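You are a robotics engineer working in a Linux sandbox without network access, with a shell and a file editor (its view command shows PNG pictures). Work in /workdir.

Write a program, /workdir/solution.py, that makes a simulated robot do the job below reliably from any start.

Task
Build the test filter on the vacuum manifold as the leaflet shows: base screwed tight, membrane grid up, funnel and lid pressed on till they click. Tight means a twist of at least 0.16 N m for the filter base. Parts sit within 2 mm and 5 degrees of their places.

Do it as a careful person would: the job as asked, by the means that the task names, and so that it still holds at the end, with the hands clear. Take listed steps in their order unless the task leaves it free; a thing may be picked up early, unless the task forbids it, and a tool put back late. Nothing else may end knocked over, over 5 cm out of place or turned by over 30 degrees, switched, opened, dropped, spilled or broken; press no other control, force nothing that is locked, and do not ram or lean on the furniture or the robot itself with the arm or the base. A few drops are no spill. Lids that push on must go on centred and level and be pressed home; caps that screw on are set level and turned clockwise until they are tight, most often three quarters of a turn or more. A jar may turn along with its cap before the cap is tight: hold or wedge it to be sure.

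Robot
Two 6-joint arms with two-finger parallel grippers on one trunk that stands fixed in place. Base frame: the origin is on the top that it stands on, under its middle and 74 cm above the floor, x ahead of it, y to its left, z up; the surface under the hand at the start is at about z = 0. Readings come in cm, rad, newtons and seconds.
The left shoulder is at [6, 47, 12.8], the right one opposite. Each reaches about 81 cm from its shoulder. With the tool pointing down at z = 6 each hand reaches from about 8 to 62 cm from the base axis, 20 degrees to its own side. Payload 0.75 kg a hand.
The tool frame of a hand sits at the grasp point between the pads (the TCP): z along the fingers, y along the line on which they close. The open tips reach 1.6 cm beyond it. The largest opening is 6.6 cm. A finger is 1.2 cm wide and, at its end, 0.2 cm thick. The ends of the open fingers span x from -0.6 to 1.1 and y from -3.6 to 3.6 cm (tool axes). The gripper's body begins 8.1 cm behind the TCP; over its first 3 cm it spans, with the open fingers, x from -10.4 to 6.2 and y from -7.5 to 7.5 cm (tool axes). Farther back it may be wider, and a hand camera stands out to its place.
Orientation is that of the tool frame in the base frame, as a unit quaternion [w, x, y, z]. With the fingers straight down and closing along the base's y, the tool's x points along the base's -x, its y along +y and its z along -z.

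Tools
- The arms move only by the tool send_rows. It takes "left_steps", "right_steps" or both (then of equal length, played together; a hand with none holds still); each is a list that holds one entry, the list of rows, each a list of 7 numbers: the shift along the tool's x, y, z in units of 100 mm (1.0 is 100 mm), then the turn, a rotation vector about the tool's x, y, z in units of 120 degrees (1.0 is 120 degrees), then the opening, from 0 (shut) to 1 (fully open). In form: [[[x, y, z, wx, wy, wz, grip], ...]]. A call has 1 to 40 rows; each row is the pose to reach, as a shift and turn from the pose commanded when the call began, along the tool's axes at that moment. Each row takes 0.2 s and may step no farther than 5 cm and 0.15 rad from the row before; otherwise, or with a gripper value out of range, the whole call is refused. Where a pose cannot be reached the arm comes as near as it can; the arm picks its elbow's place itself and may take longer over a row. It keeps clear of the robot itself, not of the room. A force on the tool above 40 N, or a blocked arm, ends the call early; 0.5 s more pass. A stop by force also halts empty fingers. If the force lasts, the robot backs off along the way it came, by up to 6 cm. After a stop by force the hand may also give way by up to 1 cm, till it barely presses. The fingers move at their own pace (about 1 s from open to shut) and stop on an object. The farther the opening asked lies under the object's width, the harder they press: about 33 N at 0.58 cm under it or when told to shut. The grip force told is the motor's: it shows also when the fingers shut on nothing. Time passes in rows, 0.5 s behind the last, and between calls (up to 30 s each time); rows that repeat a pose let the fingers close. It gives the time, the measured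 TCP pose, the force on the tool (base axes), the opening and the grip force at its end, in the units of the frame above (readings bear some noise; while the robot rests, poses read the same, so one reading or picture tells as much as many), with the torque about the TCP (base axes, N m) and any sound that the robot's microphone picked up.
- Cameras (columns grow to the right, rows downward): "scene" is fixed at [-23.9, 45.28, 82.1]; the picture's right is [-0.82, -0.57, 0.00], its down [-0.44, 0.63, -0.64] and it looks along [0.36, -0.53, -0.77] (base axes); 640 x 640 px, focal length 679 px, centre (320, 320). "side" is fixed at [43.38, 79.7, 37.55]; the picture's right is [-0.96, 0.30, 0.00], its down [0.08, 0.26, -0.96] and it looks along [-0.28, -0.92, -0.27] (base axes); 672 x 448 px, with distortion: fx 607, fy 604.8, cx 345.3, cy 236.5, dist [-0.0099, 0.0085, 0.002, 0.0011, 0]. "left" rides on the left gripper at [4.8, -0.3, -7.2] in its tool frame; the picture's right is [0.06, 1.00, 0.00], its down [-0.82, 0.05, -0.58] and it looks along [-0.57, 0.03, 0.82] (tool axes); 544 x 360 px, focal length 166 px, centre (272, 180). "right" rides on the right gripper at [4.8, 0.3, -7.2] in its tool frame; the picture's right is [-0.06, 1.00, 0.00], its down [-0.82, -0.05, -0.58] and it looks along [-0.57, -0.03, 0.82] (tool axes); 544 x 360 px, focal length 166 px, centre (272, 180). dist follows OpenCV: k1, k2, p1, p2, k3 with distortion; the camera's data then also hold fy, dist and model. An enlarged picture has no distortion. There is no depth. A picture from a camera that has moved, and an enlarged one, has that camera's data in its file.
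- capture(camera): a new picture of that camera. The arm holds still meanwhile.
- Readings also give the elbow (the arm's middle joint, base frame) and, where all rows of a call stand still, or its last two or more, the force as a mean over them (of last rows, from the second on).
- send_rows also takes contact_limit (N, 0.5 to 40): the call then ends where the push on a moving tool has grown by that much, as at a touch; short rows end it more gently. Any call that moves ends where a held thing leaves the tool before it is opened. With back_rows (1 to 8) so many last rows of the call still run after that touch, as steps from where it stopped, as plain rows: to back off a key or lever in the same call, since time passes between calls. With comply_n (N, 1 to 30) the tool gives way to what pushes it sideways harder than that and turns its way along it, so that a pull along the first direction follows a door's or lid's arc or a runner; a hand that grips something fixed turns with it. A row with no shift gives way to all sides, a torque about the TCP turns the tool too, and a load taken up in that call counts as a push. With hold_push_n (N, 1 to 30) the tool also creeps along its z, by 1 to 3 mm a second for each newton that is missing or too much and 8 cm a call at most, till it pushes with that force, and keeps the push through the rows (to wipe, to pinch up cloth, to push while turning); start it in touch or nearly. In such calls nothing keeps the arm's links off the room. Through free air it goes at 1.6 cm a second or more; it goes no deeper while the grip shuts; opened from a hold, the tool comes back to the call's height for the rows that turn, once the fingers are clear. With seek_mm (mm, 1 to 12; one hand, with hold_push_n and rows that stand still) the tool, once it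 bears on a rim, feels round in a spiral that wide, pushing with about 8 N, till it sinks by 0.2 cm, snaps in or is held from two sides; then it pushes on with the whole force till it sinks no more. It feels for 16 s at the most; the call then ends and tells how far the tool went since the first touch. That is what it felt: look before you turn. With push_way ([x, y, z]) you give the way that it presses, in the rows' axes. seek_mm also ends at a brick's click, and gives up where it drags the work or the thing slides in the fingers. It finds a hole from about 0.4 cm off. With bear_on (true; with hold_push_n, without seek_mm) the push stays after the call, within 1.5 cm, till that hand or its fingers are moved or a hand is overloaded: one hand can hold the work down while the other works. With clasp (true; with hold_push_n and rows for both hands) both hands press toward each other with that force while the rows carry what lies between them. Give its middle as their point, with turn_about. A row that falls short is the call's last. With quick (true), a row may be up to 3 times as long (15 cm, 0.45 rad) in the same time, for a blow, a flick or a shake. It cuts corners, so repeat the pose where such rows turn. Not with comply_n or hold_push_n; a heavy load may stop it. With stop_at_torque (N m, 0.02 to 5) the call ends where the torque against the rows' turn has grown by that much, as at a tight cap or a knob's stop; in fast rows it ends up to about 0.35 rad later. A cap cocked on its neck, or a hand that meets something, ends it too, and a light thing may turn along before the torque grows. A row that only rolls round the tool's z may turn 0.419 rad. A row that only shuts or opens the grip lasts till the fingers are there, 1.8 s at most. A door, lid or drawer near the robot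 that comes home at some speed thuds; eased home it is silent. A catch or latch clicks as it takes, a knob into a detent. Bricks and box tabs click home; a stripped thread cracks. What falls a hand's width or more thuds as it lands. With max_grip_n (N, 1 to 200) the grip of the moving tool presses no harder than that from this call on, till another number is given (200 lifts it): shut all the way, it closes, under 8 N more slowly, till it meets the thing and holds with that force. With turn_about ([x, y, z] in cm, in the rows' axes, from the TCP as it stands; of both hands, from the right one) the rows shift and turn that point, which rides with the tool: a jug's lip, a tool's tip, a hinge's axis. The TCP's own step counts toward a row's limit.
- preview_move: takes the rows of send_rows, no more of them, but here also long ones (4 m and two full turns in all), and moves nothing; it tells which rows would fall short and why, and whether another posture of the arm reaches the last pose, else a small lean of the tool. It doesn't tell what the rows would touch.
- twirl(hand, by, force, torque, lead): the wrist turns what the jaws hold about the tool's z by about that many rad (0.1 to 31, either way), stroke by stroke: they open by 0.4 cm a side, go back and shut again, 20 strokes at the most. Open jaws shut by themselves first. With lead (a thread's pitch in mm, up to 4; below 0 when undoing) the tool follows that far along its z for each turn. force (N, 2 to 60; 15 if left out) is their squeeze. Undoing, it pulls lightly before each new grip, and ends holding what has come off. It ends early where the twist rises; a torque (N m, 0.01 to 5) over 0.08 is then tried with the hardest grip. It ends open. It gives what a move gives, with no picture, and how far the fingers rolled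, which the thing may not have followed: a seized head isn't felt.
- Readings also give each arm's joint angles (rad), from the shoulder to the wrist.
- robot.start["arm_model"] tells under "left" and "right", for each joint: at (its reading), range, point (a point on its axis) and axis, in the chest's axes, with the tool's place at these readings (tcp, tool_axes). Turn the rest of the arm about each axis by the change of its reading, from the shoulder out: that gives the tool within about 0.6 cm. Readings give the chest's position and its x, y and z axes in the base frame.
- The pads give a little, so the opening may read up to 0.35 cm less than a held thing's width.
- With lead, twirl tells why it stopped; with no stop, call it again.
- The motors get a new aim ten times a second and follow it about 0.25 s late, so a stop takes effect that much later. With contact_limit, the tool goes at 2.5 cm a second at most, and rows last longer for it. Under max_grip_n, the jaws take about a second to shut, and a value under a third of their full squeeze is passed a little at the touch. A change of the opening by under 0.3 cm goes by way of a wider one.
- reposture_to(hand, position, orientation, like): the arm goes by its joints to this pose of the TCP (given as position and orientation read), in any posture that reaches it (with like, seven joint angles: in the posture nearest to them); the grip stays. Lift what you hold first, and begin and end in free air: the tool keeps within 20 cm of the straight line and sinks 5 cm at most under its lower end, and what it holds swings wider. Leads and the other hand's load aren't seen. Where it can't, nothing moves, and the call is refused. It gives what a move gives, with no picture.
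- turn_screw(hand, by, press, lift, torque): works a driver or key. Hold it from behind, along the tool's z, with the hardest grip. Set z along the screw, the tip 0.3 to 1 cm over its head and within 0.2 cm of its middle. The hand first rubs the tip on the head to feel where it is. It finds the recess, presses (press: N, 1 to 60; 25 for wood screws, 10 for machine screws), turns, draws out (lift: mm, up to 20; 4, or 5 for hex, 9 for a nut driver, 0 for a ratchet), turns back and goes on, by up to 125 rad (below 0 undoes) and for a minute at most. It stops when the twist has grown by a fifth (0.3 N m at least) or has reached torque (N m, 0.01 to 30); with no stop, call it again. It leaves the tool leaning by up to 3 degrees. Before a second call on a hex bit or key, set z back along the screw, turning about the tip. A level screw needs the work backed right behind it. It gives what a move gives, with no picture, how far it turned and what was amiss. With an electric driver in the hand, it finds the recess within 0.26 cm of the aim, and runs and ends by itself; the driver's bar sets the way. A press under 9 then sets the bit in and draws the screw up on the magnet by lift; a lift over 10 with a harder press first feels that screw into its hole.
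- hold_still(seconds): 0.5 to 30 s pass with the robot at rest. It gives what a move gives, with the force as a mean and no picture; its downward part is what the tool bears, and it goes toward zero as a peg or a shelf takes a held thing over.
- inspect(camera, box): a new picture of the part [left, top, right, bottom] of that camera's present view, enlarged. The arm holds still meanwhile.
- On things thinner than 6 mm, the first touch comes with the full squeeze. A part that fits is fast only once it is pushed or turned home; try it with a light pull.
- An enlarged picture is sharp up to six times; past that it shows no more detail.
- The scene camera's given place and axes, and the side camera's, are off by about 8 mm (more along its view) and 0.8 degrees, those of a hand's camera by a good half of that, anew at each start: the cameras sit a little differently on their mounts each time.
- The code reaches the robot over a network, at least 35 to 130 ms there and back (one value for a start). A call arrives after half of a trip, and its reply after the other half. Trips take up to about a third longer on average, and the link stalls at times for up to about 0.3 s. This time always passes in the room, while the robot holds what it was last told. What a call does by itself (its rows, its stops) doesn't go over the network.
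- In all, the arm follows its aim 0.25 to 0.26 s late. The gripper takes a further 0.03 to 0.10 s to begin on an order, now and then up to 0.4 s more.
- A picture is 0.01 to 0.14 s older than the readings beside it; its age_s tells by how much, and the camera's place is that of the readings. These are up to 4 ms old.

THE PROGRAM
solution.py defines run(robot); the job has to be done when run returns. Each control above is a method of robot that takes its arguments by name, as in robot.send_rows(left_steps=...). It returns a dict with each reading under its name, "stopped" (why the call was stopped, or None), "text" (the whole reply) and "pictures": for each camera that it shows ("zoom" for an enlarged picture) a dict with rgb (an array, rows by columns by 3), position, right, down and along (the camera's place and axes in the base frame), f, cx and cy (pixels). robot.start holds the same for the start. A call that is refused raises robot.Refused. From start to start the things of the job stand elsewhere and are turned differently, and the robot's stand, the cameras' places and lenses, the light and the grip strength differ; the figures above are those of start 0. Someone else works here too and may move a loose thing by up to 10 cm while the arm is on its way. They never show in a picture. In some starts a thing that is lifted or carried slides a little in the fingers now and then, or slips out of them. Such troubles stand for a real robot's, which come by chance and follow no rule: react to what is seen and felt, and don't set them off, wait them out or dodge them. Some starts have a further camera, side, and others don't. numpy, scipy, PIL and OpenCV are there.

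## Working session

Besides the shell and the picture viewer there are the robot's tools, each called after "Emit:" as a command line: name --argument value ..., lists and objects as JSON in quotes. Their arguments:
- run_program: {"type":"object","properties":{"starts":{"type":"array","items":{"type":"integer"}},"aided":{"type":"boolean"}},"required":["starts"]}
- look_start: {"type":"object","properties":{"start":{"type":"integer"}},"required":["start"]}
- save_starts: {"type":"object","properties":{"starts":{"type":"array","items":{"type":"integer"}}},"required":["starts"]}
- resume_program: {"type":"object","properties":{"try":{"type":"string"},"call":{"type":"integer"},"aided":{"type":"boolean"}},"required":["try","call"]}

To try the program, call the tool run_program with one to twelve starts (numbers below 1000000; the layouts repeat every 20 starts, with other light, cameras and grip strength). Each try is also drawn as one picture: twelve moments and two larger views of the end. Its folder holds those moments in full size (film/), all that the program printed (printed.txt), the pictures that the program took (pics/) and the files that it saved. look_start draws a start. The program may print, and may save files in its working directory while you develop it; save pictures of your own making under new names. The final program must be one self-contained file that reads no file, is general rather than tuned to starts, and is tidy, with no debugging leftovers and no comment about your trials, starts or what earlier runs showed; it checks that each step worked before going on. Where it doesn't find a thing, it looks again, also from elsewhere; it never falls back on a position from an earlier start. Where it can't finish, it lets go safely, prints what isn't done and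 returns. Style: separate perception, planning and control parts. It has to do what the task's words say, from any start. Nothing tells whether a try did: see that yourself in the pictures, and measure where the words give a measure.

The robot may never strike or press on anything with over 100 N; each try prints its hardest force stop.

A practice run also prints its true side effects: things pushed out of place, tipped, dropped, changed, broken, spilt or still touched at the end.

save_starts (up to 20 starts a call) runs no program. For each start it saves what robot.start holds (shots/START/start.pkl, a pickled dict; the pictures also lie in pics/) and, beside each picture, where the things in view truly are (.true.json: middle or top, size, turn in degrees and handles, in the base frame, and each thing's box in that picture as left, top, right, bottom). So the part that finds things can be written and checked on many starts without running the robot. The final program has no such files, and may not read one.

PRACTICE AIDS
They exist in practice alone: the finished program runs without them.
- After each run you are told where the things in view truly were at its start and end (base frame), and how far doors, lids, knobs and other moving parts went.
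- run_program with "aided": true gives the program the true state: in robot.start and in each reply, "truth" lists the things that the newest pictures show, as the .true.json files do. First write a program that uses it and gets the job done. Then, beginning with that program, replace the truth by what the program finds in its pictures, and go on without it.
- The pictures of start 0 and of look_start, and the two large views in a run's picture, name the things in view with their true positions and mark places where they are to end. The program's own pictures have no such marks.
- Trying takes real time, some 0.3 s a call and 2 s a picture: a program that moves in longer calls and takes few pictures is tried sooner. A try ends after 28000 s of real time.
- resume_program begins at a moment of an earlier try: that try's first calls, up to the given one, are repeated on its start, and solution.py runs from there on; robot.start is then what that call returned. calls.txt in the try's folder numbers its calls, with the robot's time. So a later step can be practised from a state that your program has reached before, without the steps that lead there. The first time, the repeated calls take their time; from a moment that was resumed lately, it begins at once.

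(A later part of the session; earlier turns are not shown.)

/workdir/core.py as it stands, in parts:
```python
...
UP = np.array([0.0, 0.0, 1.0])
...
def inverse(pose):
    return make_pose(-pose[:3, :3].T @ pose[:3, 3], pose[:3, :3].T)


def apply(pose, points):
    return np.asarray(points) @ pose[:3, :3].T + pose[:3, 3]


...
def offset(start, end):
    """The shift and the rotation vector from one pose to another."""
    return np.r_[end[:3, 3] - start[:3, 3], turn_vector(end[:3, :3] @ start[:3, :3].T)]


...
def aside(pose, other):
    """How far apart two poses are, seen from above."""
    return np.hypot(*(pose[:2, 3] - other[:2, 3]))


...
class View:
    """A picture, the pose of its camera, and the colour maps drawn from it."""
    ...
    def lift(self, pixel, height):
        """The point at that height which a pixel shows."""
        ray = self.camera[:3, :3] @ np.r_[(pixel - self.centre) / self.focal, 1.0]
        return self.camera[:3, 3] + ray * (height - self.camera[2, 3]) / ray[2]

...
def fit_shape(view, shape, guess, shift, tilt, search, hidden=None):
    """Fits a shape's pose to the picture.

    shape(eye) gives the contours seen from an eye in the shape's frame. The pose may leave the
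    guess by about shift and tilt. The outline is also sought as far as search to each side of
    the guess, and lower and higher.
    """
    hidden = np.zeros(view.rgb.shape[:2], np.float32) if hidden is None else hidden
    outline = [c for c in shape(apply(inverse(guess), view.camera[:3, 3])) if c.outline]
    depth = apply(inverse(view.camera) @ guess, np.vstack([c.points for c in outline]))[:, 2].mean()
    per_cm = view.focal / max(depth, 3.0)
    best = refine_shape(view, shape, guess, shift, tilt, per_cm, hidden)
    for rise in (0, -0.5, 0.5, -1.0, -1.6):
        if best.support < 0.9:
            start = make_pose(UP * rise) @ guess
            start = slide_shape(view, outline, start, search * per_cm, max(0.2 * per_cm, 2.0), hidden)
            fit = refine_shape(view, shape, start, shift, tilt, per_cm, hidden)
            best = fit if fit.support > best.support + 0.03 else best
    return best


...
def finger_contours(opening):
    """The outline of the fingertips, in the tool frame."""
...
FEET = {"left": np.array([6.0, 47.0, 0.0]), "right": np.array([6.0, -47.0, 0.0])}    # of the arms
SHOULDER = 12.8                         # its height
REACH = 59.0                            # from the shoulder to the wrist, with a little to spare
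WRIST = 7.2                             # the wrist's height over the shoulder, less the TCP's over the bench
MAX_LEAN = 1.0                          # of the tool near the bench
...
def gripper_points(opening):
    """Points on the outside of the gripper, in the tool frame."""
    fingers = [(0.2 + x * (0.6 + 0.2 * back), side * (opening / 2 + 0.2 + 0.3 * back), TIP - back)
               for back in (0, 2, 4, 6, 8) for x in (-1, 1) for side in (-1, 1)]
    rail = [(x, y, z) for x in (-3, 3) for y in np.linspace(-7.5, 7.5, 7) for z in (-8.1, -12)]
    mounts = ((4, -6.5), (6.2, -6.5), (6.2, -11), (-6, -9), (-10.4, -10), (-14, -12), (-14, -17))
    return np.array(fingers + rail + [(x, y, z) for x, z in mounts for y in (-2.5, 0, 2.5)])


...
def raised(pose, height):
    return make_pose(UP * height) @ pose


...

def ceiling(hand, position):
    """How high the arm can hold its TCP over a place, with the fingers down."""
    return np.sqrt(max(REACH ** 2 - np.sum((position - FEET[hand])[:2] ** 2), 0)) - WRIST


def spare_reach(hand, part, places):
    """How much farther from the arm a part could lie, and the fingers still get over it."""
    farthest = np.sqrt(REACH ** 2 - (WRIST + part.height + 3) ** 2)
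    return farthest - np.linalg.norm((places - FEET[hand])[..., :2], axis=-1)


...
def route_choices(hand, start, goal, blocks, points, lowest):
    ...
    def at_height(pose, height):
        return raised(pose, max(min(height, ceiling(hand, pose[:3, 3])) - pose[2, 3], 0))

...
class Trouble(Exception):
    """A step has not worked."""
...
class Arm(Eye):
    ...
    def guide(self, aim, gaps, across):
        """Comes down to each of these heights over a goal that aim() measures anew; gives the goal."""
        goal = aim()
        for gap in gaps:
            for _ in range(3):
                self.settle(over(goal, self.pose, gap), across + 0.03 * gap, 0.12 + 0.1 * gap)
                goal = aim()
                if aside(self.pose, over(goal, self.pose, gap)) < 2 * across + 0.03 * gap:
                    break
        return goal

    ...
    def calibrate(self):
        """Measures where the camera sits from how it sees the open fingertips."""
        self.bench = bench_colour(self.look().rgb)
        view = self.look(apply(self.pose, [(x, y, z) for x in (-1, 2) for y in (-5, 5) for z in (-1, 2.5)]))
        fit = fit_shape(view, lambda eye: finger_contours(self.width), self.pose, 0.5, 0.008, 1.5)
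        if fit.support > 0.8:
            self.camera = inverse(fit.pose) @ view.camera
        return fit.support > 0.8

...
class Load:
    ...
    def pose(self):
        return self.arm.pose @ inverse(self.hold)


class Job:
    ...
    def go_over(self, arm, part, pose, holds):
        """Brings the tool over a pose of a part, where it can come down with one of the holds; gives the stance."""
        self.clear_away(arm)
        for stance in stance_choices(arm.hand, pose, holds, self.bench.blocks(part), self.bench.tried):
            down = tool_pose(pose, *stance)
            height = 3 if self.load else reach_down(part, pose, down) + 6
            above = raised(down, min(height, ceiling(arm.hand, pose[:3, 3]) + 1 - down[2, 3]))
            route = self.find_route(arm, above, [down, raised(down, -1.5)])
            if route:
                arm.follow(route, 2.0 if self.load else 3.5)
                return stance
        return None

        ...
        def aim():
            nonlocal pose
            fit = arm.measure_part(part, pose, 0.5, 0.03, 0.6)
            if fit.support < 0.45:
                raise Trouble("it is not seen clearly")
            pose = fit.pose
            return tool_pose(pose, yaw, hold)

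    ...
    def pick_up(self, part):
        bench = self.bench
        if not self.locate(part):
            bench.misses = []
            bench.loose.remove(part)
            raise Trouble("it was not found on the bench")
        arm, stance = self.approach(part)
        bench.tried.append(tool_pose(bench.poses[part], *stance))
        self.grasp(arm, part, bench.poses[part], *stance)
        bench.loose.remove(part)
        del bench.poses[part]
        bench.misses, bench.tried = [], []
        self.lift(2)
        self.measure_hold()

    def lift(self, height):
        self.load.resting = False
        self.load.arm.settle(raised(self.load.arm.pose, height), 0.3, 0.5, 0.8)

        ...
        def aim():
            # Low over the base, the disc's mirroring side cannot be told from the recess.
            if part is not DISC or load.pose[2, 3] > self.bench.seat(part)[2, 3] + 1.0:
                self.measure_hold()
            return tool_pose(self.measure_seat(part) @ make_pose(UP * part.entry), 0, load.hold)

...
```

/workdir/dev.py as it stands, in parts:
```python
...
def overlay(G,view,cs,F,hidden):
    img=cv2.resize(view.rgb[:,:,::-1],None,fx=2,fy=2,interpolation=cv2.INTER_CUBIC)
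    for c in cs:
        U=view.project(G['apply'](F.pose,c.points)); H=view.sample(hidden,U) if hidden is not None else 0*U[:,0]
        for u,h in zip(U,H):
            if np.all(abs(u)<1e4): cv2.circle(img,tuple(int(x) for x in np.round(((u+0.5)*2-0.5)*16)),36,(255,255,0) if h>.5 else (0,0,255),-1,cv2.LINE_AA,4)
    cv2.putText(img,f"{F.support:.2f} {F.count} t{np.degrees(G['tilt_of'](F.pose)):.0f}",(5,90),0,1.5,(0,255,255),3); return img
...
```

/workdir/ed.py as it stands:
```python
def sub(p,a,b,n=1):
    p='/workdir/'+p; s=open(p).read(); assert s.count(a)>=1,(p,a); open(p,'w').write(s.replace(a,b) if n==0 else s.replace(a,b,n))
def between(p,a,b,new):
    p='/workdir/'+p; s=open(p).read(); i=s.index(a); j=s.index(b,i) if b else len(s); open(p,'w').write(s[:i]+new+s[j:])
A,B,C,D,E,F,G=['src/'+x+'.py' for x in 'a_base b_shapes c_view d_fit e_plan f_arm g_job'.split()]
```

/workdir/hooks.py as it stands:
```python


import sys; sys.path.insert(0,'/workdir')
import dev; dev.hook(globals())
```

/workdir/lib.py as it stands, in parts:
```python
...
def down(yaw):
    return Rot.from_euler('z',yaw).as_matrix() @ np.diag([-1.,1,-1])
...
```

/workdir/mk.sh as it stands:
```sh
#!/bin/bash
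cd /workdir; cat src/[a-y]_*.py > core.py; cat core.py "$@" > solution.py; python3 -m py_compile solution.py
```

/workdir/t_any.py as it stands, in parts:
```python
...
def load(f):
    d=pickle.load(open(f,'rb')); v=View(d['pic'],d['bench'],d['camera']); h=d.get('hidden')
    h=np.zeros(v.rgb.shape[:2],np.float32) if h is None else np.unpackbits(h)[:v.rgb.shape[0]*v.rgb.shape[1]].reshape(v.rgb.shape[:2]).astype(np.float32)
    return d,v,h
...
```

View /workdir/tmp/m.png

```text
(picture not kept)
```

```bash
cd /workdir; sed -n '/===== support/,$p' runs/029_start114/log.txt | grep -av "ring_identify\|lid_identify\|funnel_identify" | cut -c1-150 | head -70
```

```text
[150] ===== support disc T[10.3, 6.3] z0.0 tilt0 yaw103.0
[152]    f041_disc_identify sup 0.99 n 73 pos [10.95  6.44 -0.06] d [ 0.05  0.09 -0.06] tilt [ 0.1 -0.4] T[10.3, 6.3] z0.0 tilt0 yaw103.0
[156] seen scene True 6 {'disc': [10.9, 6.4], 'lid': [23.4, 10.5], 'ring': [19.8, -41.0], 'funnel': [12.4, 24.2]}
[157]       . r 3 [18.66, -4.87, 14.18] [1.6, 4.7, -2.5] [0.04, -0.02, -0.02] 6.57
[159]       . r 23 [11.05, 6.73, 10.4] [-0.3, 1.2, 4.0] [-0.16, -0.04, 0.01] 6.57
[159] over right [10.95  6.44 -0.06] yaw 115 lean 0 2 calls
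[161]    f046_disc_identify sup 0.88 n 65 pos [10.85  6.34  0.24] d [-0.05 -0.01  0.24] tilt [-1.9 -2.6] T[10.3, 6.3] z0.0 tilt0 yaw103.0
[163] seen right True 4 {'disc': [10.8, 6.3], 'lid': [23.3, 10.2], 'ring': [19.8, -41.0], 'funnel': [12.4, 24.2]}
[164] grasp
[165]       . r 8 [10.67, 6.61, 4.7] [0.1, -8.4, 1.1] [0.0, 0.08, 0.0] 6.57
[166]    f049_disc_aim sup 0.00 n 0 pos [10.85  6.34  0.24] d [0. 0. 0.] tilt [-1.9 -2.6] T[1.8, 1.2] z0.0 tilt0 yaw123.0
[166] !!! grasp it is not seen clearly
[166] recover
[167]       . r 3 [10.66, 6.61, 4.53] [-0.1, -14.1, -0.1] [0.17, 0.05, 0.03] 6.57
[168]       . r 1 [10.65, 6.53, 4.69] [-0.3, -13.2, -1.7] [0.23, 0.06, 0.01] 6.57
[169]       . r 1 [10.67, 6.59, 5.12] [-1.0, -12.9, -1.4] [0.22, 0.07, 0.01] 6.57
[170]       . r 1 [10.67, 6.6, 5.12] [0.7, 6.5, 0.8] [-0.04, -0.01, -0.01] 6.57
[171]       . r 1 [10.65, 6.4, 5.11] [-0.2, -5.9, -3.5] [0.19, -0.01, 0.0] 6.57
[172]       . r 1 [10.65, 6.52, 5.49] [-0.1, -1.1, -2.3] [-0.1, -0.11, -0.04] 6.57
[173]       . r 1 [10.67, 6.74, 6.04] [-0.9, -5.5, -2.7] [0.16, -0.09, 0.04] 6.57
[174]       . r 1 [10.67, 6.63, 5.96] [1.4, 18.9, -1.4] [-0.23, -0.08, -0.01] 6.57
[175]       . r 1 [10.66, 6.5, 6.13] [-0.1, 5.2, -4.6] [0.19, -0.05, -0.03] 6.57
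[176]       . r 1 [10.61, 6.68, 6.97] [1.2, 19.0, -0.6] [-0.19, -0.08, 0.0] 6.57
[176]    settle 9 err mm [-0.5  0.7 -5.6] deg 0.2
[177]       . r 1 [10.61, 6.51, 9.61] [-0.2, 1.2, -4.3] [0.16, -0.1, 0.0] 6.57
[179]    f050_disc_identify sup 0.15 n 11 pos [15.54  1.45 -0.02] d [ 0.09 -0.   -0.02] tilt [-0. -0.] T[1.8, 1.2] z0.0 tilt0 yaw123.0
[180]    f051_disc_identify sup 0.17 n 6 pos [22.37  1.33 -0.  ] d [ 0.27 -0.12 -0.  ] tilt [-0.  -0.1] T[1.8, 1.2] z0.0 tilt0 yaw123.0
[181] seen right False 4 {'disc': [10.8, 6.3], 'lid': [23.3, 10.2], 'ring': [19.8, -41.0], 'funnel': [12.4, 24.2]}
[181] ===== support disc T[1.8, 1.2] z0.0 tilt0 yaw123.0
[183]    f053_disc_identify sup 0.16 n 12 pos [ 41.16 -32.14   0.01] d [0.16 0.01 0.01] tilt [-0.  -0.1] T[1.8, 1.2] z0.0 tilt0 yaw123.0
[184]    f054_disc_identify sup 0.16 n 12 pos [20.95 31.55 -0.01] d [ 0.95  0.35 -0.01] tilt [ 0. -0.] T[1.8, 1.2] z0.0 tilt0 yaw123.0
[185]    f055_disc_identify sup 0.12 n 9 pos [29.63 30.52  0.5 ] d [ 1.23 -0.33  0.5 ] tilt [0. 0.] T[1.8, 1.2] z0.0 tilt0 yaw123.0
[186]    f056_disc_identify sup 0.08 n 6 pos [31.28 29.81  0.  ] d [0.08 0.01 0.  ] tilt [0. 0.] T[1.8, 1.2] z0.0 tilt0 yaw123.0
[187]    f057_disc_identify sup 0.09 n 7 pos [ 30.13 -45.79   0.01] d [0.33 0.01 0.01] tilt [-0.  0.] T[1.8, 1.2] z0.0 tilt0 yaw123.0
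[188]    f058_disc_identify sup 0.23 n 17 pos [15.13 -2.39  0.49] d [-0.67  0.36  0.49] tilt [-0.3  0.3] T[1.8, 1.2] z0.0 tilt0 yaw123.0
[191] seen scene False 10 {'disc': [10.8, 6.3], 'lid': [23.4, 10.5], 'ring': [19.8, -41.0], 'funnel': [12.4, 24.2]}
[192]       . r 3 [10.63, 6.5, 9.93] [0.5, 2.8, -4.8] [0.19, -0.07, -0.01] 6.57
[194]       . r 8 [10.74, 6.71, 10.66] [1.1, 6.4, 3.2] [-0.18, 0.08, 0.0] 6.57
[194] over right [10.85  6.34  0.24] yaw 85 lean 0 2 calls
[196]    f062_disc_identify sup 0.15 n 11 pos [22.26  1.38 -0.01] d [-0.19 -0.07 -0.01] tilt [0.1 0.1] T[1.8, 1.2] z0.0 tilt0 yaw123.0
[197]    f063_disc_identify sup 0.16 n 12 pos [15.72  1.49  0.01] d [-0.08 -0.31  0.01] tilt [0. 0.] T[1.8, 1.2] z0.0 tilt0 yaw123.0
[198]    f064_disc_identify sup 0.12 n 9 pos [-6.39  7.98  0.51] d [ 0.91 -0.82  0.51] tilt [-0.   0.2] T[1.8, 1.2] z0.0 tilt0 yaw123.0
[199]    f065_disc_identify sup 0.10 n 6 pos [-7.   13.52 -0.49] d [ 0.3  -0.53 -0.49] tilt [0.  0.1] T[1.8, 1.2] z0.0 tilt0 yaw123.0
[200]    f066_disc_identify sup 0.15 n 11 pos [18.85  3.96 -1.6 ] d [-0.1   0.76 -1.6 ] tilt [-0.  -0.1] T[1.8, 1.2] z0.0 tilt0 yaw123.0
[201]    f067_disc_identify sup 0.22 n 16 pos [12.31 22.57  0.02] d [-0.34 -0.58  0.02] tilt [0.  0.5] T[1.8, 1.2] z0.0 tilt0 yaw123.0
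[202] seen right False 8 {'disc': [10.8, 6.3], 'lid': [23.4, 10.5], 'ring': [19.8, -41.0], 'funnel': [13.0, 24.0]}
[202] !!! install it is not where it was seen
[202] recover
[203]       . r 3 [10.73, 6.7, 10.53] [0.6, 5.4, 2.4] [-0.12, 0.04, 0.0] 6.57
[204]       . r 1 [10.75, 6.63, 10.78] [0.1, -11.3, -3.7] [0.2, 0.06, 0.02] 6.57
[205]       . r 1 [10.76, 6.65, 11.3] [0.3, -12.4, -4.0] [0.23, 0.05, 0.0] 6.57
[206]       . r 1 [10.74, 6.72, 11.94] [-1.0, -14.1, -3.4] [0.2, 0.08, 0.04] 6.57
[207]       . r 1 [10.74, 6.7, 11.96] [-0.9, -3.1, -3.0] [0.21, -0.02, 0.0] 6.57
[208]       . r 1 [10.75, 6.62, 12.23] [0.0, -6.2, -3.2] [0.19, -0.03, 0.0] 6.57
[209]       . r 1 [10.71, 6.68, 12.99] [-0.1, -10.0, -4.4] [0.2, -0.03, -0.02] 6.57
[209]    settle 6 err mm [-0.2 -0.2 -5.4] deg 0.3
[210]       . r 2 [10.7, 6.62, 16.56] [-1.2, -15.3, -4.6] [0.18, 0.0, -0.02] 6.57
[212]    f069_disc_identify sup 0.15 n 11 pos [22.32  1.05 -0.01] d [-0.13 -0.05 -0.01] tilt [0.1 0. ] T[1.8, 1.2] z0.0 tilt0 yaw123.0
[213]    f070_disc_identify sup 0.15 n 11 pos [15.98  1.24  0.  ] d [ 0.18 -0.21  0.  ] tilt [0. 0.] T[1.8, 1.2] z0.0 tilt0 yaw123.0
[214]    f071_disc_identify sup 0.12 n 8 pos [-6.78  9.22  0.  ] d [0.52 1.12 0.  ] tilt [ 0.1 -0.1] T[1.8, 1.2] z0.0 tilt0 yaw123.0
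[215]    f072_disc_identify sup 0.13 n 7 pos [-6.46 16.08  0.  ] d [ 0.49 -0.07  0.  ] tilt [ 0. -0.] T[1.8, 1.2] z0.0 tilt0 yaw123.0
[216]    f073_disc_identify sup 0.16 n 12 pos [18.9   3.59 -1.6 ] d [-0.05  0.74 -1.6 ] tilt [-0.  -0.1] T[1.8, 1.2] z0.0 tilt0 yaw123.0
[217]    f074_disc_identify sup 0.22 n 16 pos [12.82 22.7   0.01] d [-0.18 -1.15  0.01] tilt [0.1 0.3] T[1.8, 1.2] z0.0 tilt0 yaw123.0
[219] seen right False 9 {'lid': [23.9, 9.9], 'ring': [19.8, -41.0], 'funnel': [13.6, 23.8]}
[219] ===== support disc T[1.8, 1.2] z0.0 tilt0 yaw123.0
[221]    f077_disc_identify sup 0.19 n 14 pos [15.64  1.68 -0.01] d [-0.16  0.23 -0.01] tilt [-0.3 -0. ] T[1.8, 1.2] z0.0 tilt0 yaw123.0
[222]    f078_disc_identify sup 0.16 n 12 pos [21.5   1.72 -0.01] d [-0.25  0.27 -0.01] tilt [-0.1  0.1] T[1.8, 1.2] z0.0 tilt0 yaw123.0
[223]    f079_disc_identify sup 0.16 n 12 pos [20.95 31.56 -0.  ] d [ 0.95  0.36 -0.  ] tilt [0.  0.1] T[1.8, 1.2] z0.0 tilt0 yaw123.0
[224]    f080_disc_identify sup 0.22 n 16 pos [16.52 -2.06 -0.01] d [ 0.72 -0.36 -0.01] tilt [-0.  0.] T[1.8, 1.2] z0.0 tilt0 yaw123.0
[225]    f081_disc_identify sup 0.14 n 10 pos [ 37.97 -38.09   0.01] d [0.47 0.01 0.01] tilt [-0.1  0. ] T[1.8, 1.2] z0.0 tilt0 yaw123.0
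```

```bash
cd /workdir; ls runs/029_start114/film | head -20; ls runs/029_start114/pics | grep -v zoom | grep png | sed -n 1,60p | tr '\n' ' '
```

```text
00_0s.png
01_37s.png
02_73s.png
03_137s.png
04_217s.png
05_285s.png
06_402s.png
07_489s.png
08_576s.png
09_664s.png
10_747s.png
11_837s.png
000_left.png 000_right.png 000_scene.png 000_side.png 003_left.png 009_right.png 012_scene.png 015_right.png 017_right.png 023_scene.png 030_scene.png 041_right.png 1004_left.png 1011_right.png 1023_left.png 1036_right.png 1050_left.png 1059_right.png 174_scene.png 183_right.png 202_right.png 206_scene.png 219_right.png 236_right.png 245_scene.png 257_scene.png 269_left.png 280_right.png 293_left.png 300_right.png 312_left.png 326_right.png 341_left.png 350_right.png 365_scene.png 377_scene.png 389_left.png 399_right.png 412_left.png 419_right.png 431_left.png 445_right.png 459_left.png 470_right.png 486_scene.png 498_scene.png 510_left.png 520_right.png 533_left.png 540_right.png 551_left.png 565_right.png 579_left.png 588_right.png 604_scene.png 616_scene.png 628_left.png 639_right.png 651_left.png 659_right.png 
```

View /workdir/runs/029_start114/film.png

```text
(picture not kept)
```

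```bash
cd /workdir; python3 - <<'E'
from ed import *
between(E,'def ceiling','def spare_reach','''def headroom(hand, pose):
    """How much higher the arm can hold the tool than in this pose."""
    wrist = apply(pose, -UP * WRIST) - FEET[hand]
    return np.sqrt(max(REACH ** 2 - wrist[0] ** 2 - wrist[1] ** 2, 0)) + SHOULDER - wrist[2]


''')
sub(E,"WRIST = 7.2                             # the wrist's height over the shoulder, less the TCP's over the bench","WRIST = 20.0                            # how far it is behind the TCP")
sub(E,"(WRIST + part.height + 3) ** 2","(part.height + 3 + WRIST - SHOULDER) ** 2")
sub(E,"raised(pose, max(min(height, ceiling(hand, pose[:3, 3])) - pose[2, 3], 0))","raised(pose, max(min(height - pose[2, 3], headroom(hand, pose)), 0))")
sub(G,"min(height, ceiling(arm.hand, pose[:3, 3]) + 1 - down[2, 3])","min(height, headroom(arm.hand, down) + 1)")
sub(D,"(0, -0.5, 0.5, -1.0, -1.6)","(0, -0.5, 0.5, -1.0, 1.0, -1.6, 1.6)")
E
./mk.sh hooks.py; grep -n ceiling src/*.py; cat > t_cal.py <<'E'
import pickle,glob,sys,numpy as np,core as C
np.set_printoptions(precision=2,suppress=True)
for f in sys.argv[1:]:
    d=pickle.load(open(f,'rb')); v=C.View(d['pic'],d['bench'],d['camera'])
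    F=C.fit_shape(v,lambda e:C.finger_contours(d['width']),d['guess'],0.5,0.008,1.5)
    print(f[5:32],'%.2f -> %.2f'%(d['support'],F.support),(C.inverse(d['guess'])@F.pose)[:3,3],np.degrees(C.offset(d['guess'],F.pose)[3:]))
E
python3 t_cal.py runs/029_start111/f00*calib*.pk runs/026_start86/f00*calib*.pk runs/029_start1[01][2-9]/f00*calib*.pk; sed -n '/===== membrane/,$p' runs/029_start115/log.txt | grep -av "identify" | cut -c1-150 | grep -a -B40 "missed" | tail -44
```

```text
029_start111/f001_calibrate 1.00 -> 1.00 [-0.34 -0.33  0.48] [ 0.02 -0.05 -0.05]
029_start111/f002_calibrate 0.34 -> 0.91 [ 0.73 -0.35 -1.91] [ 0.04 -0.08 -0.01]
029_start111/f003_calibrate 0.34 -> 0.95 [ 0.73 -0.35 -1.91] [-0.01 -0.09  0.01]
029_start111/f004_calibrate 0.34 -> 0.90 [ 0.72 -0.35 -1.91] [ 0.03 -0.06 -0.  ]
029_start111/f005_calibrate 0.56 -> 0.92 [ 0.72 -0.35 -1.89] [ 0.09 -0.08 -0.09]
026_start86/f001_calibrate_ 0.50 -> 0.77 [ 0.75 -0.17 -0.98] [-0.03  0.15 -0.02]
029_start102/f001_calibrate 1.00 -> 1.00 [-0.09  0.08  0.42] [ 0.19  0.02 -0.1 ]
029_start102/f002_calibrate 1.00 -> 1.00 [ 0.3   0.08 -0.85] [-0.13 -0.02  0.22]
029_start105/f001_calibrate 1.00 -> 1.00 [ 0.72 -0.28 -0.03] [-0.03  0.13 -0.16]
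029_start105/f002_calibrate 1.00 -> 1.00 [ 0.63  0.49 -0.11] [0.02 0.12 0.21]
029_start107/f001_calibrate 1.00 -> 1.00 [ 0.05 -0.08  0.21] [ 0.01  0.07 -0.01]
029_start107/f002_calibrate 1.00 -> 1.00 [ 0.45  0.38 -0.67] [-0.   -0.02  0.18]
029_start109/f001_calibrate 1.00 -> 1.00 [ 0.05  0.19 -0.34] [ 0.19 -0.11 -0.08]
029_start109/f002_calibrate 1.00 -> 1.00 [ 0.51  0.03 -0.19] [ 0.21  0.14 -0.35]
029_start112/f001_calibrate 1.00 -> 1.00 [ 0.37 -0.37  0.12] [ 0.03  0.07 -0.34]
029_start112/f002_calibrate 1.00 -> 1.00 [ 0.54 -0.28 -0.55] [-0.1   0.17  0.06]
029_start114/f001_calibrate 0.91 -> 0.91 [ 0.78  0.29 -0.97] [ 0.16  0.07 -0.32]
029_start114/f002_calibrate 1.00 -> 1.00 [-0.08 -0.31  0.24] [-0.06  0.08 -0.07]
029_start115/f001_calibrate 1.00 -> 1.00 [-0.05 -0.57 -0.64] [-0.29  0.    0.21]
029_start115/f002_calibrate 1.00 -> 1.00 [ 0.02 -0.01 -0.33] [-0.14 -0.08  0.13]
029_start117/f001_calibrate 1.00 -> 1.00 [ 0.69 -0.33  0.13] [-0.14  0.2   0.18]
029_start117/f002_calibrate 1.00 -> 1.00 [-0.27 -0.27  0.05] [-0.14 -0.1   0.01]
[319] ===== membrane ring T[9.0, -8.5] z0.0 tilt0 yaw-27.0
[323] seen scene True 4 {'ring': [7.5, -7.0], 'funnel': [-1.1, 31.5], 'lid': [7.5, 14.3]}
[324]       . r 3 [17.27, -4.05, 14.58] [0.6, -0.2, -4.3] [0.17, -0.11, -0.02] 6.61
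[326]       . r 22 [7.7, -6.89, 10.74] [-0.3, 1.1, 3.8] [-0.19, 0.1, -0.07] 6.61
[326] over right [ 7.46 -7.    0.57] yaw 103 lean 0 2 calls
[328] seen right True 2 {'ring': [7.2, -7.2], 'funnel': [-1.1, 31.5], 'lid': [7.5, 14.3]}
[329] grasp
[330]       . r 9 [7.43, -7.17, 4.78] [1.2, 1.5, 4.2] [-0.22, -0.06, 0.04] 6.61
[331]    f088_ring_aim sup 0.90 n 141 pos [ 7.52 -7.4   0.03] d [ 0.32 -0.21 -0.05] tilt [2.8 0.9] T[9.0, -8.5] z0.0 tilt0 yaw-27.0
[332]       . r 1 [7.71, -7.53, 4.39] [0.5, 2.7, 2.2] [-0.14, -0.05, 0.03] 6.61
[333]       . r 1 [7.61, -7.54, 4.18] [-0.2, 1.9, 3.4] [-0.21, -0.06, 0.03] 6.61
[334]       . r 1 [7.55, -7.64, 3.82] [-1.1, 0.6, 4.2] [-0.19, -0.1, 0.02] 6.61
[335]       . r 1 [7.55, -7.52, 3.73] [-1.4, -1.6, 10.4] [0.23, -0.81, -0.16] 6.61
[336]       . r 1 [7.54, -7.4, 3.7] [-3.1, -0.3, 15.7] [0.64, -1.37, -0.4] 6.61
[337]       . r 1 [7.56, -7.36, 3.66] [-2.8, 2.8, 18.5] [0.49, -1.5, -0.3] 6.61
[337]    settle 6 err mm [-0.4  2.7  2.4] deg 1.2
[338]    f089_ring_aim sup 0.94 n 147 pos [ 7.6  -7.43  0.05] d [ 0.08 -0.03  0.02] tilt [3.1 1.3] T[9.0, -8.5] z0.0 tilt0 yaw-27.0
[339]       . r 1 [7.63, -7.57, 3.68] [-4.9, -3.1, 14.9] [0.74, -1.71, -0.11] 6.61
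[339]    settle 1 err mm [-0.5  0.5  2.4] deg 1.1
[340]    f090_ring_aim sup 0.92 n 145 pos [ 7.58 -7.45  0.04] d [-0.02 -0.02 -0.01] tilt [3.1 1.6] T[9.0, -8.5] z0.0 tilt0 yaw-27.0
[341]       . r 1 [7.59, -7.56, 3.72] [-8.7, -7.7, 20.0] [1.12, -2.2, -0.13] 6.61
[341]    settle 1 err mm [-0.9  0.9  2.9] deg 0.9
[342]    f091_ring_aim sup 0.92 n 145 pos [ 7.59 -7.44  0.06] d [0.02 0.01 0.02] tilt [3.1 1.6] T[9.0, -8.5] z0.0 tilt0 yaw-27.0
[343]       . r 1 [7.55, -7.53, 3.76] [-11.4, -9.4, 21.9] [1.24, -2.64, -0.22] 6.61
[343]    settle 1 err mm [-1.5  1.1 18.1] deg 0.6
[344]    f092_ring_aim sup 0.92 n 145 pos [ 7.58 -7.41  0.04] d [-0.01  0.03 -0.01] tilt [3.2 1.6] T[9.0, -8.5] z0.0 tilt0 yaw-27.0
[345]       . r 1 [7.54, -7.53, 3.78] [-11.7, -7.1, 19.1] [0.75, -2.27, -0.08] 6.61
[345]    settle 1 err mm [-1.5  0.9 18.4] deg 0.7
[346]    f093_ring_aim sup 0.92 n 145 pos [ 7.58 -7.42  0.04] d [ 0.   -0.01  0.  ] tilt [3.2 1.6] T[9.0, -8.5] z0.0 tilt0 yaw-27.0
[347]       . r 1 [7.61, -7.51, 3.82] [-13.0, -5.8, 17.6] [0.59, -2.24, -0.02] 6.61
[348]       . r 1 [7.61, -7.41, 3.83] [-17.7, -6.0, 27.3] [0.95, -3.16, -0.1] 6.61
[348]    settle 2 err mm [-0.8  2.2 18.9] deg 0.9
[349]    f094_ring_aim sup 0.92 n 145 pos [ 7.6  -7.43  0.07] d [ 0.02 -0.01  0.03] tilt [3.3 1.6] T[9.0, -8.5] z0.0 tilt0 yaw-27.0
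[350]       . r 3 [7.61, -7.39, 3.84] [-15.9, -8.2, 26.2] [0.89, -2.99, -0.13] 0.03
[350] !!! grasp the fingers have missed it
```

```bash
cd /workdir; grep -a "SITE" runs/028_start*/log.txt runs/029_start*/log.txt | cut -c1-120; grep -a "_manifold_\|PLACED" runs/029_start115/log.txt | cut -c1-130 | sed -n '1p;8,12p'; awk -F'[][]' '$2>=319 && $2<=328' runs/029_start115/log.txt | grep -a identify | cut -c1-150; sed -n '/===== membrane/,$p' runs/029_start115/log.txt | grep -a "over\|put_down\|=====" | head
```

```text
runs/028_start100/log.txt:[20] SITE [17.61 -4.57] [17.44 -3.88] shift [-0.99  2.63]
runs/028_start101/log.txt:[19] SITE [18.15 -4.69] [19.11 -4.76] shift [0.95 1.91]
runs/028_start106/log.txt:[21] SITE [18.7  -5.06] [19.17 -5.66] shift [-0.1   1.34]
runs/028_start83/log.txt:[18] SITE [18.62  5.56] [18.57  6.3 ] shift [-0.18 -0.84]
runs/028_start84/log.txt:[20] SITE [18.45  4.91] [19.    5.31] shift [-3.35 -1.49]
runs/028_start88/log.txt:[19] SITE [18.32 -4.93] [19.14 -5.48] shift [-1.28 -1.33]
runs/028_start90/log.txt:[19] SITE [18.42 -5.09] [18.98 -5.44] shift [-0.18 -0.09]
runs/028_start93/log.txt:[21] SITE [18.08  4.97] [18.56  5.37] shift [2.48 1.57]
runs/028_start96/log.txt:[19] SITE [17.64 -4.22] [17.21 -3.26] shift [-2.16 -0.02]
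runs/028_start97/log.txt:[20] SITE [11.25  5.03] [9.98 4.53] shift [ 1.25 -0.17]
runs/028_start98/log.txt:[19] SITE [18.27 -5.52] [17.39 -5.72] shift [1.07 0.08]
runs/028_start99/log.txt:[20] SITE [11.38 -4.04] [12.09 -3.31] shift [ 1.38 -0.64]
runs/029_start100/log.txt:[48] SITE [17.65 -4.53] [17.45 -3.87] shift [-0.95  2.67]
runs/029_start102/log.txt:[28] SITE [12.06  4.59] [12.59  4.49] shift [ 0.06 -1.21]
runs/029_start105/log.txt:[27] SITE [17.87  5.14] [17.35  4.72] shift [-0.33  0.74]
runs/029_start107/log.txt:[25] SITE [12.25  5.11] [12.21  5.02] shift [-1.15  2.51]
runs/029_start109/log.txt:[51] SITE [17.95 -4.26] [18.78 -4.01] shift [0.15 2.94]
runs/029_start112/log.txt:[27] SITE [12.05  5.48] [11.31  5.88] shift [-0.15 -0.92]
runs/029_start114/log.txt:[27] SITE [18.7  -4.98] [19.6  -5.68] shift [-0.9   0.62]
runs/029_start115/log.txt:[27] SITE [17.09 -4.39] [16.66 -3.26] shift [-2.91  1.21]
runs/029_start117/log.txt:[27] SITE [11.38  5.02] [9.87 4.42] shift [-1.02  1.22]
runs/029_start121/log.txt:[27] SITE [18.18 -4.69] [18.87 -4.7 ] shift [ 0.98 -0.09]
runs/029_start96/log.txt:[100] SITE [17.64 -4.24] [17.22 -3.29] shift [-2.16 -0.04]
[15]    f003_manifold_prepare sup 1.00 n 140 pos [16.66 -3.26  0.24] d [-0.34  0.14  0.24] tilt [3.1 1.2] 
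[153]    f042_manifold_measure_seat sup 0.81 n 102 pos [16.89 -3.33  0.11] d [-0.16  0.21  0.02] tilt [3.5 1. ] 
[154] PLACED [ 0.05 -0.06  0.05] [ 0.1 -0.2] snaps 0 T[18.0, -5.0] z7.5 tilt0 yaw-27.0
[268]    f073_manifold_measure_seat sup 1.00 n 110 pos [16.86 -3.16  0.18] d [-0.02  0.18  0.08] tilt [3.5 0.9] 
[270]    f075_manifold_measure_seat sup 1.00 n 110 pos [16.86 -3.15  0.2 ] d [-0.    0.    0.02] tilt [3.5 0.8] 
[284]    f077_manifold_measure_seat sup 1.00 n 100 pos [17.   -3.28  0.15] d [ 0.13 -0.13 -0.05] tilt [3.6 0.9] 
[321]    f084_ring_identify sup 0.97 n 152 pos [ 7.46 -7.    0.57] d [-0.29  0.65  0.57] tilt [-0.9 -0.7] T[9.0, -8.5] z0.0 tilt0 yaw-27.0
[322]    f085_funnel_identify sup 0.74 n 160 pos [-1.1  31.49  0.9 ] d [-0.45  0.64  0.9 ] tilt [ 0.7 -0.3] T[0.5, 29.7] z0.0 tilt0 yaw-40.0
[323]    f086_lid_identify sup 0.86 n 118 pos [ 7.53 14.32  0.58] d [-0.22  0.27  0.58] tilt [-0.6 -1.4] T[8.9, 12.8] z0.0 tilt0 yaw-94.0
[328]    f087_ring_identify sup 0.83 n 130 pos [ 7.21 -7.19  0.07] d [0.16 0.11 0.07] tilt [2.3 0.4] T[9.0, -8.5] z0.0 tilt0 yaw-27.0
[319] ===== membrane ring T[9.0, -8.5] z0.0 tilt0 yaw-27.0
[326] over right [ 7.46 -7.    0.57] yaw 103 lean 0 2 calls
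[350] recover
[368] ===== membrane ring T[9.0, -8.5] z0.0 tilt0 yaw-27.0
[375] over right [ 7.46 -6.99  0.58] yaw 193 lean 0 2 calls
[389] over right [ 7.16 -7.5   0.01] yaw -17 lean 0 9 calls
[449] ===== filter funnel T[0.5, 29.7] z0.0 tilt0 yaw-40.0
[458] over left [-1.11 31.5   0.91] yaw -115 lean 0 4 calls
[463] over left [ 1.34 29.01  0.19] yaw -105 lean 0 2 calls
[511] put_down
```

```bash
cd /workdir; python3 - <<'E'
from ed import *
sub(E,"rail = [(x, y, z) for x in (-3, 3) for y","rail = [(x, y, z) for x in (-3, 0, 3) for y")
sub(F,'''                goal = aim()
                if aside(''','''                if self.pose[2, 3] - goal[2, 3] > gap + 1.0:
                    raise Trouble("something is in the way")
                goal = aim()
                if aside(''')
sub(F,'''        fit = fit_shape(view, lambda eye: finger_contours(self.width), self.pose, 0.5, 0.008, 1.5)
''','''        fit = fit_shape(view, lambda eye: finger_contours(self.width), self.pose, 0.8, 0.008, 1.5)
''')
sub(G,'''            self.lift(2)
            raise Trouble("something is in the way where it was to be put down")''','''            self.lift(2)
            raise Trouble("something is in the way")''')
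E
./mk.sh hooks.py; sed -i 's/0.5,0.008/0.8,0.008/' t_cal.py; python3 t_cal.py runs/029_start111/f00*calib*.pk runs/026_start86/f00*calib*.pk runs/029_start11[2-5]/f00*calib*.pk; python3 - <<'E'
import pickle,numpy as np,core as C,dev,cv2
d=pickle.load(open('runs/029_start111/f003_calibrate_prepare.pk','rb')); v=C.View(d['pic'],d['bench'],d['camera'])
F=C.fit_shape(v,lambda e:C.finger_contours(d['width']),d['guess'],0.8,0.008,1.5)
cv2.imwrite('tmp/m.png',dev.overlay(vars(C),v,C.finger_contours(d['width']),F,None)); print(d['width'])
E
```

```text
029_start111/f001_calibrate 1.00 -> 1.00 [-0.34 -0.33  0.48] [ 0.02 -0.04 -0.05]
029_start111/f002_calibrate 0.34 -> 0.91 [ 0.73 -0.35 -1.91] [ 0.03 -0.08 -0.01]
029_start111/f003_calibrate 0.34 -> 0.96 [ 0.73 -0.35 -1.91] [-0.01 -0.09  0.01]
029_start111/f004_calibrate 0.34 -> 0.90 [ 0.72 -0.35 -1.91] [ 0.04 -0.07  0.  ]
029_start111/f005_calibrate 0.56 -> 0.92 [ 0.73 -0.35 -1.9 ] [ 0.09 -0.09 -0.09]
026_start86/f001_calibrate_ 0.50 -> 0.77 [ 0.75 -0.17 -0.98] [-0.03  0.15 -0.02]
029_start112/f001_calibrate 1.00 -> 1.00 [ 0.37 -0.37  0.12] [ 0.03  0.07 -0.33]
029_start112/f002_calibrate 1.00 -> 1.00 [ 0.54 -0.28 -0.56] [-0.1   0.17  0.06]
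029_start114/f001_calibrate 0.91 -> 0.88 [ 0.79  0.29 -1.  ] [ 0.17  0.06 -0.35]
029_start114/f002_calibrate 1.00 -> 1.00 [-0.08 -0.31  0.24] [-0.06  0.08 -0.06]
029_start115/f001_calibrate 1.00 -> 1.00 [-0.04 -0.57 -0.65] [-0.29 -0.    0.21]
029_start115/f002_calibrate 1.00 -> 1.00 [ 0.02 -0.01 -0.33] [-0.14 -0.09  0.13]
6.6
```

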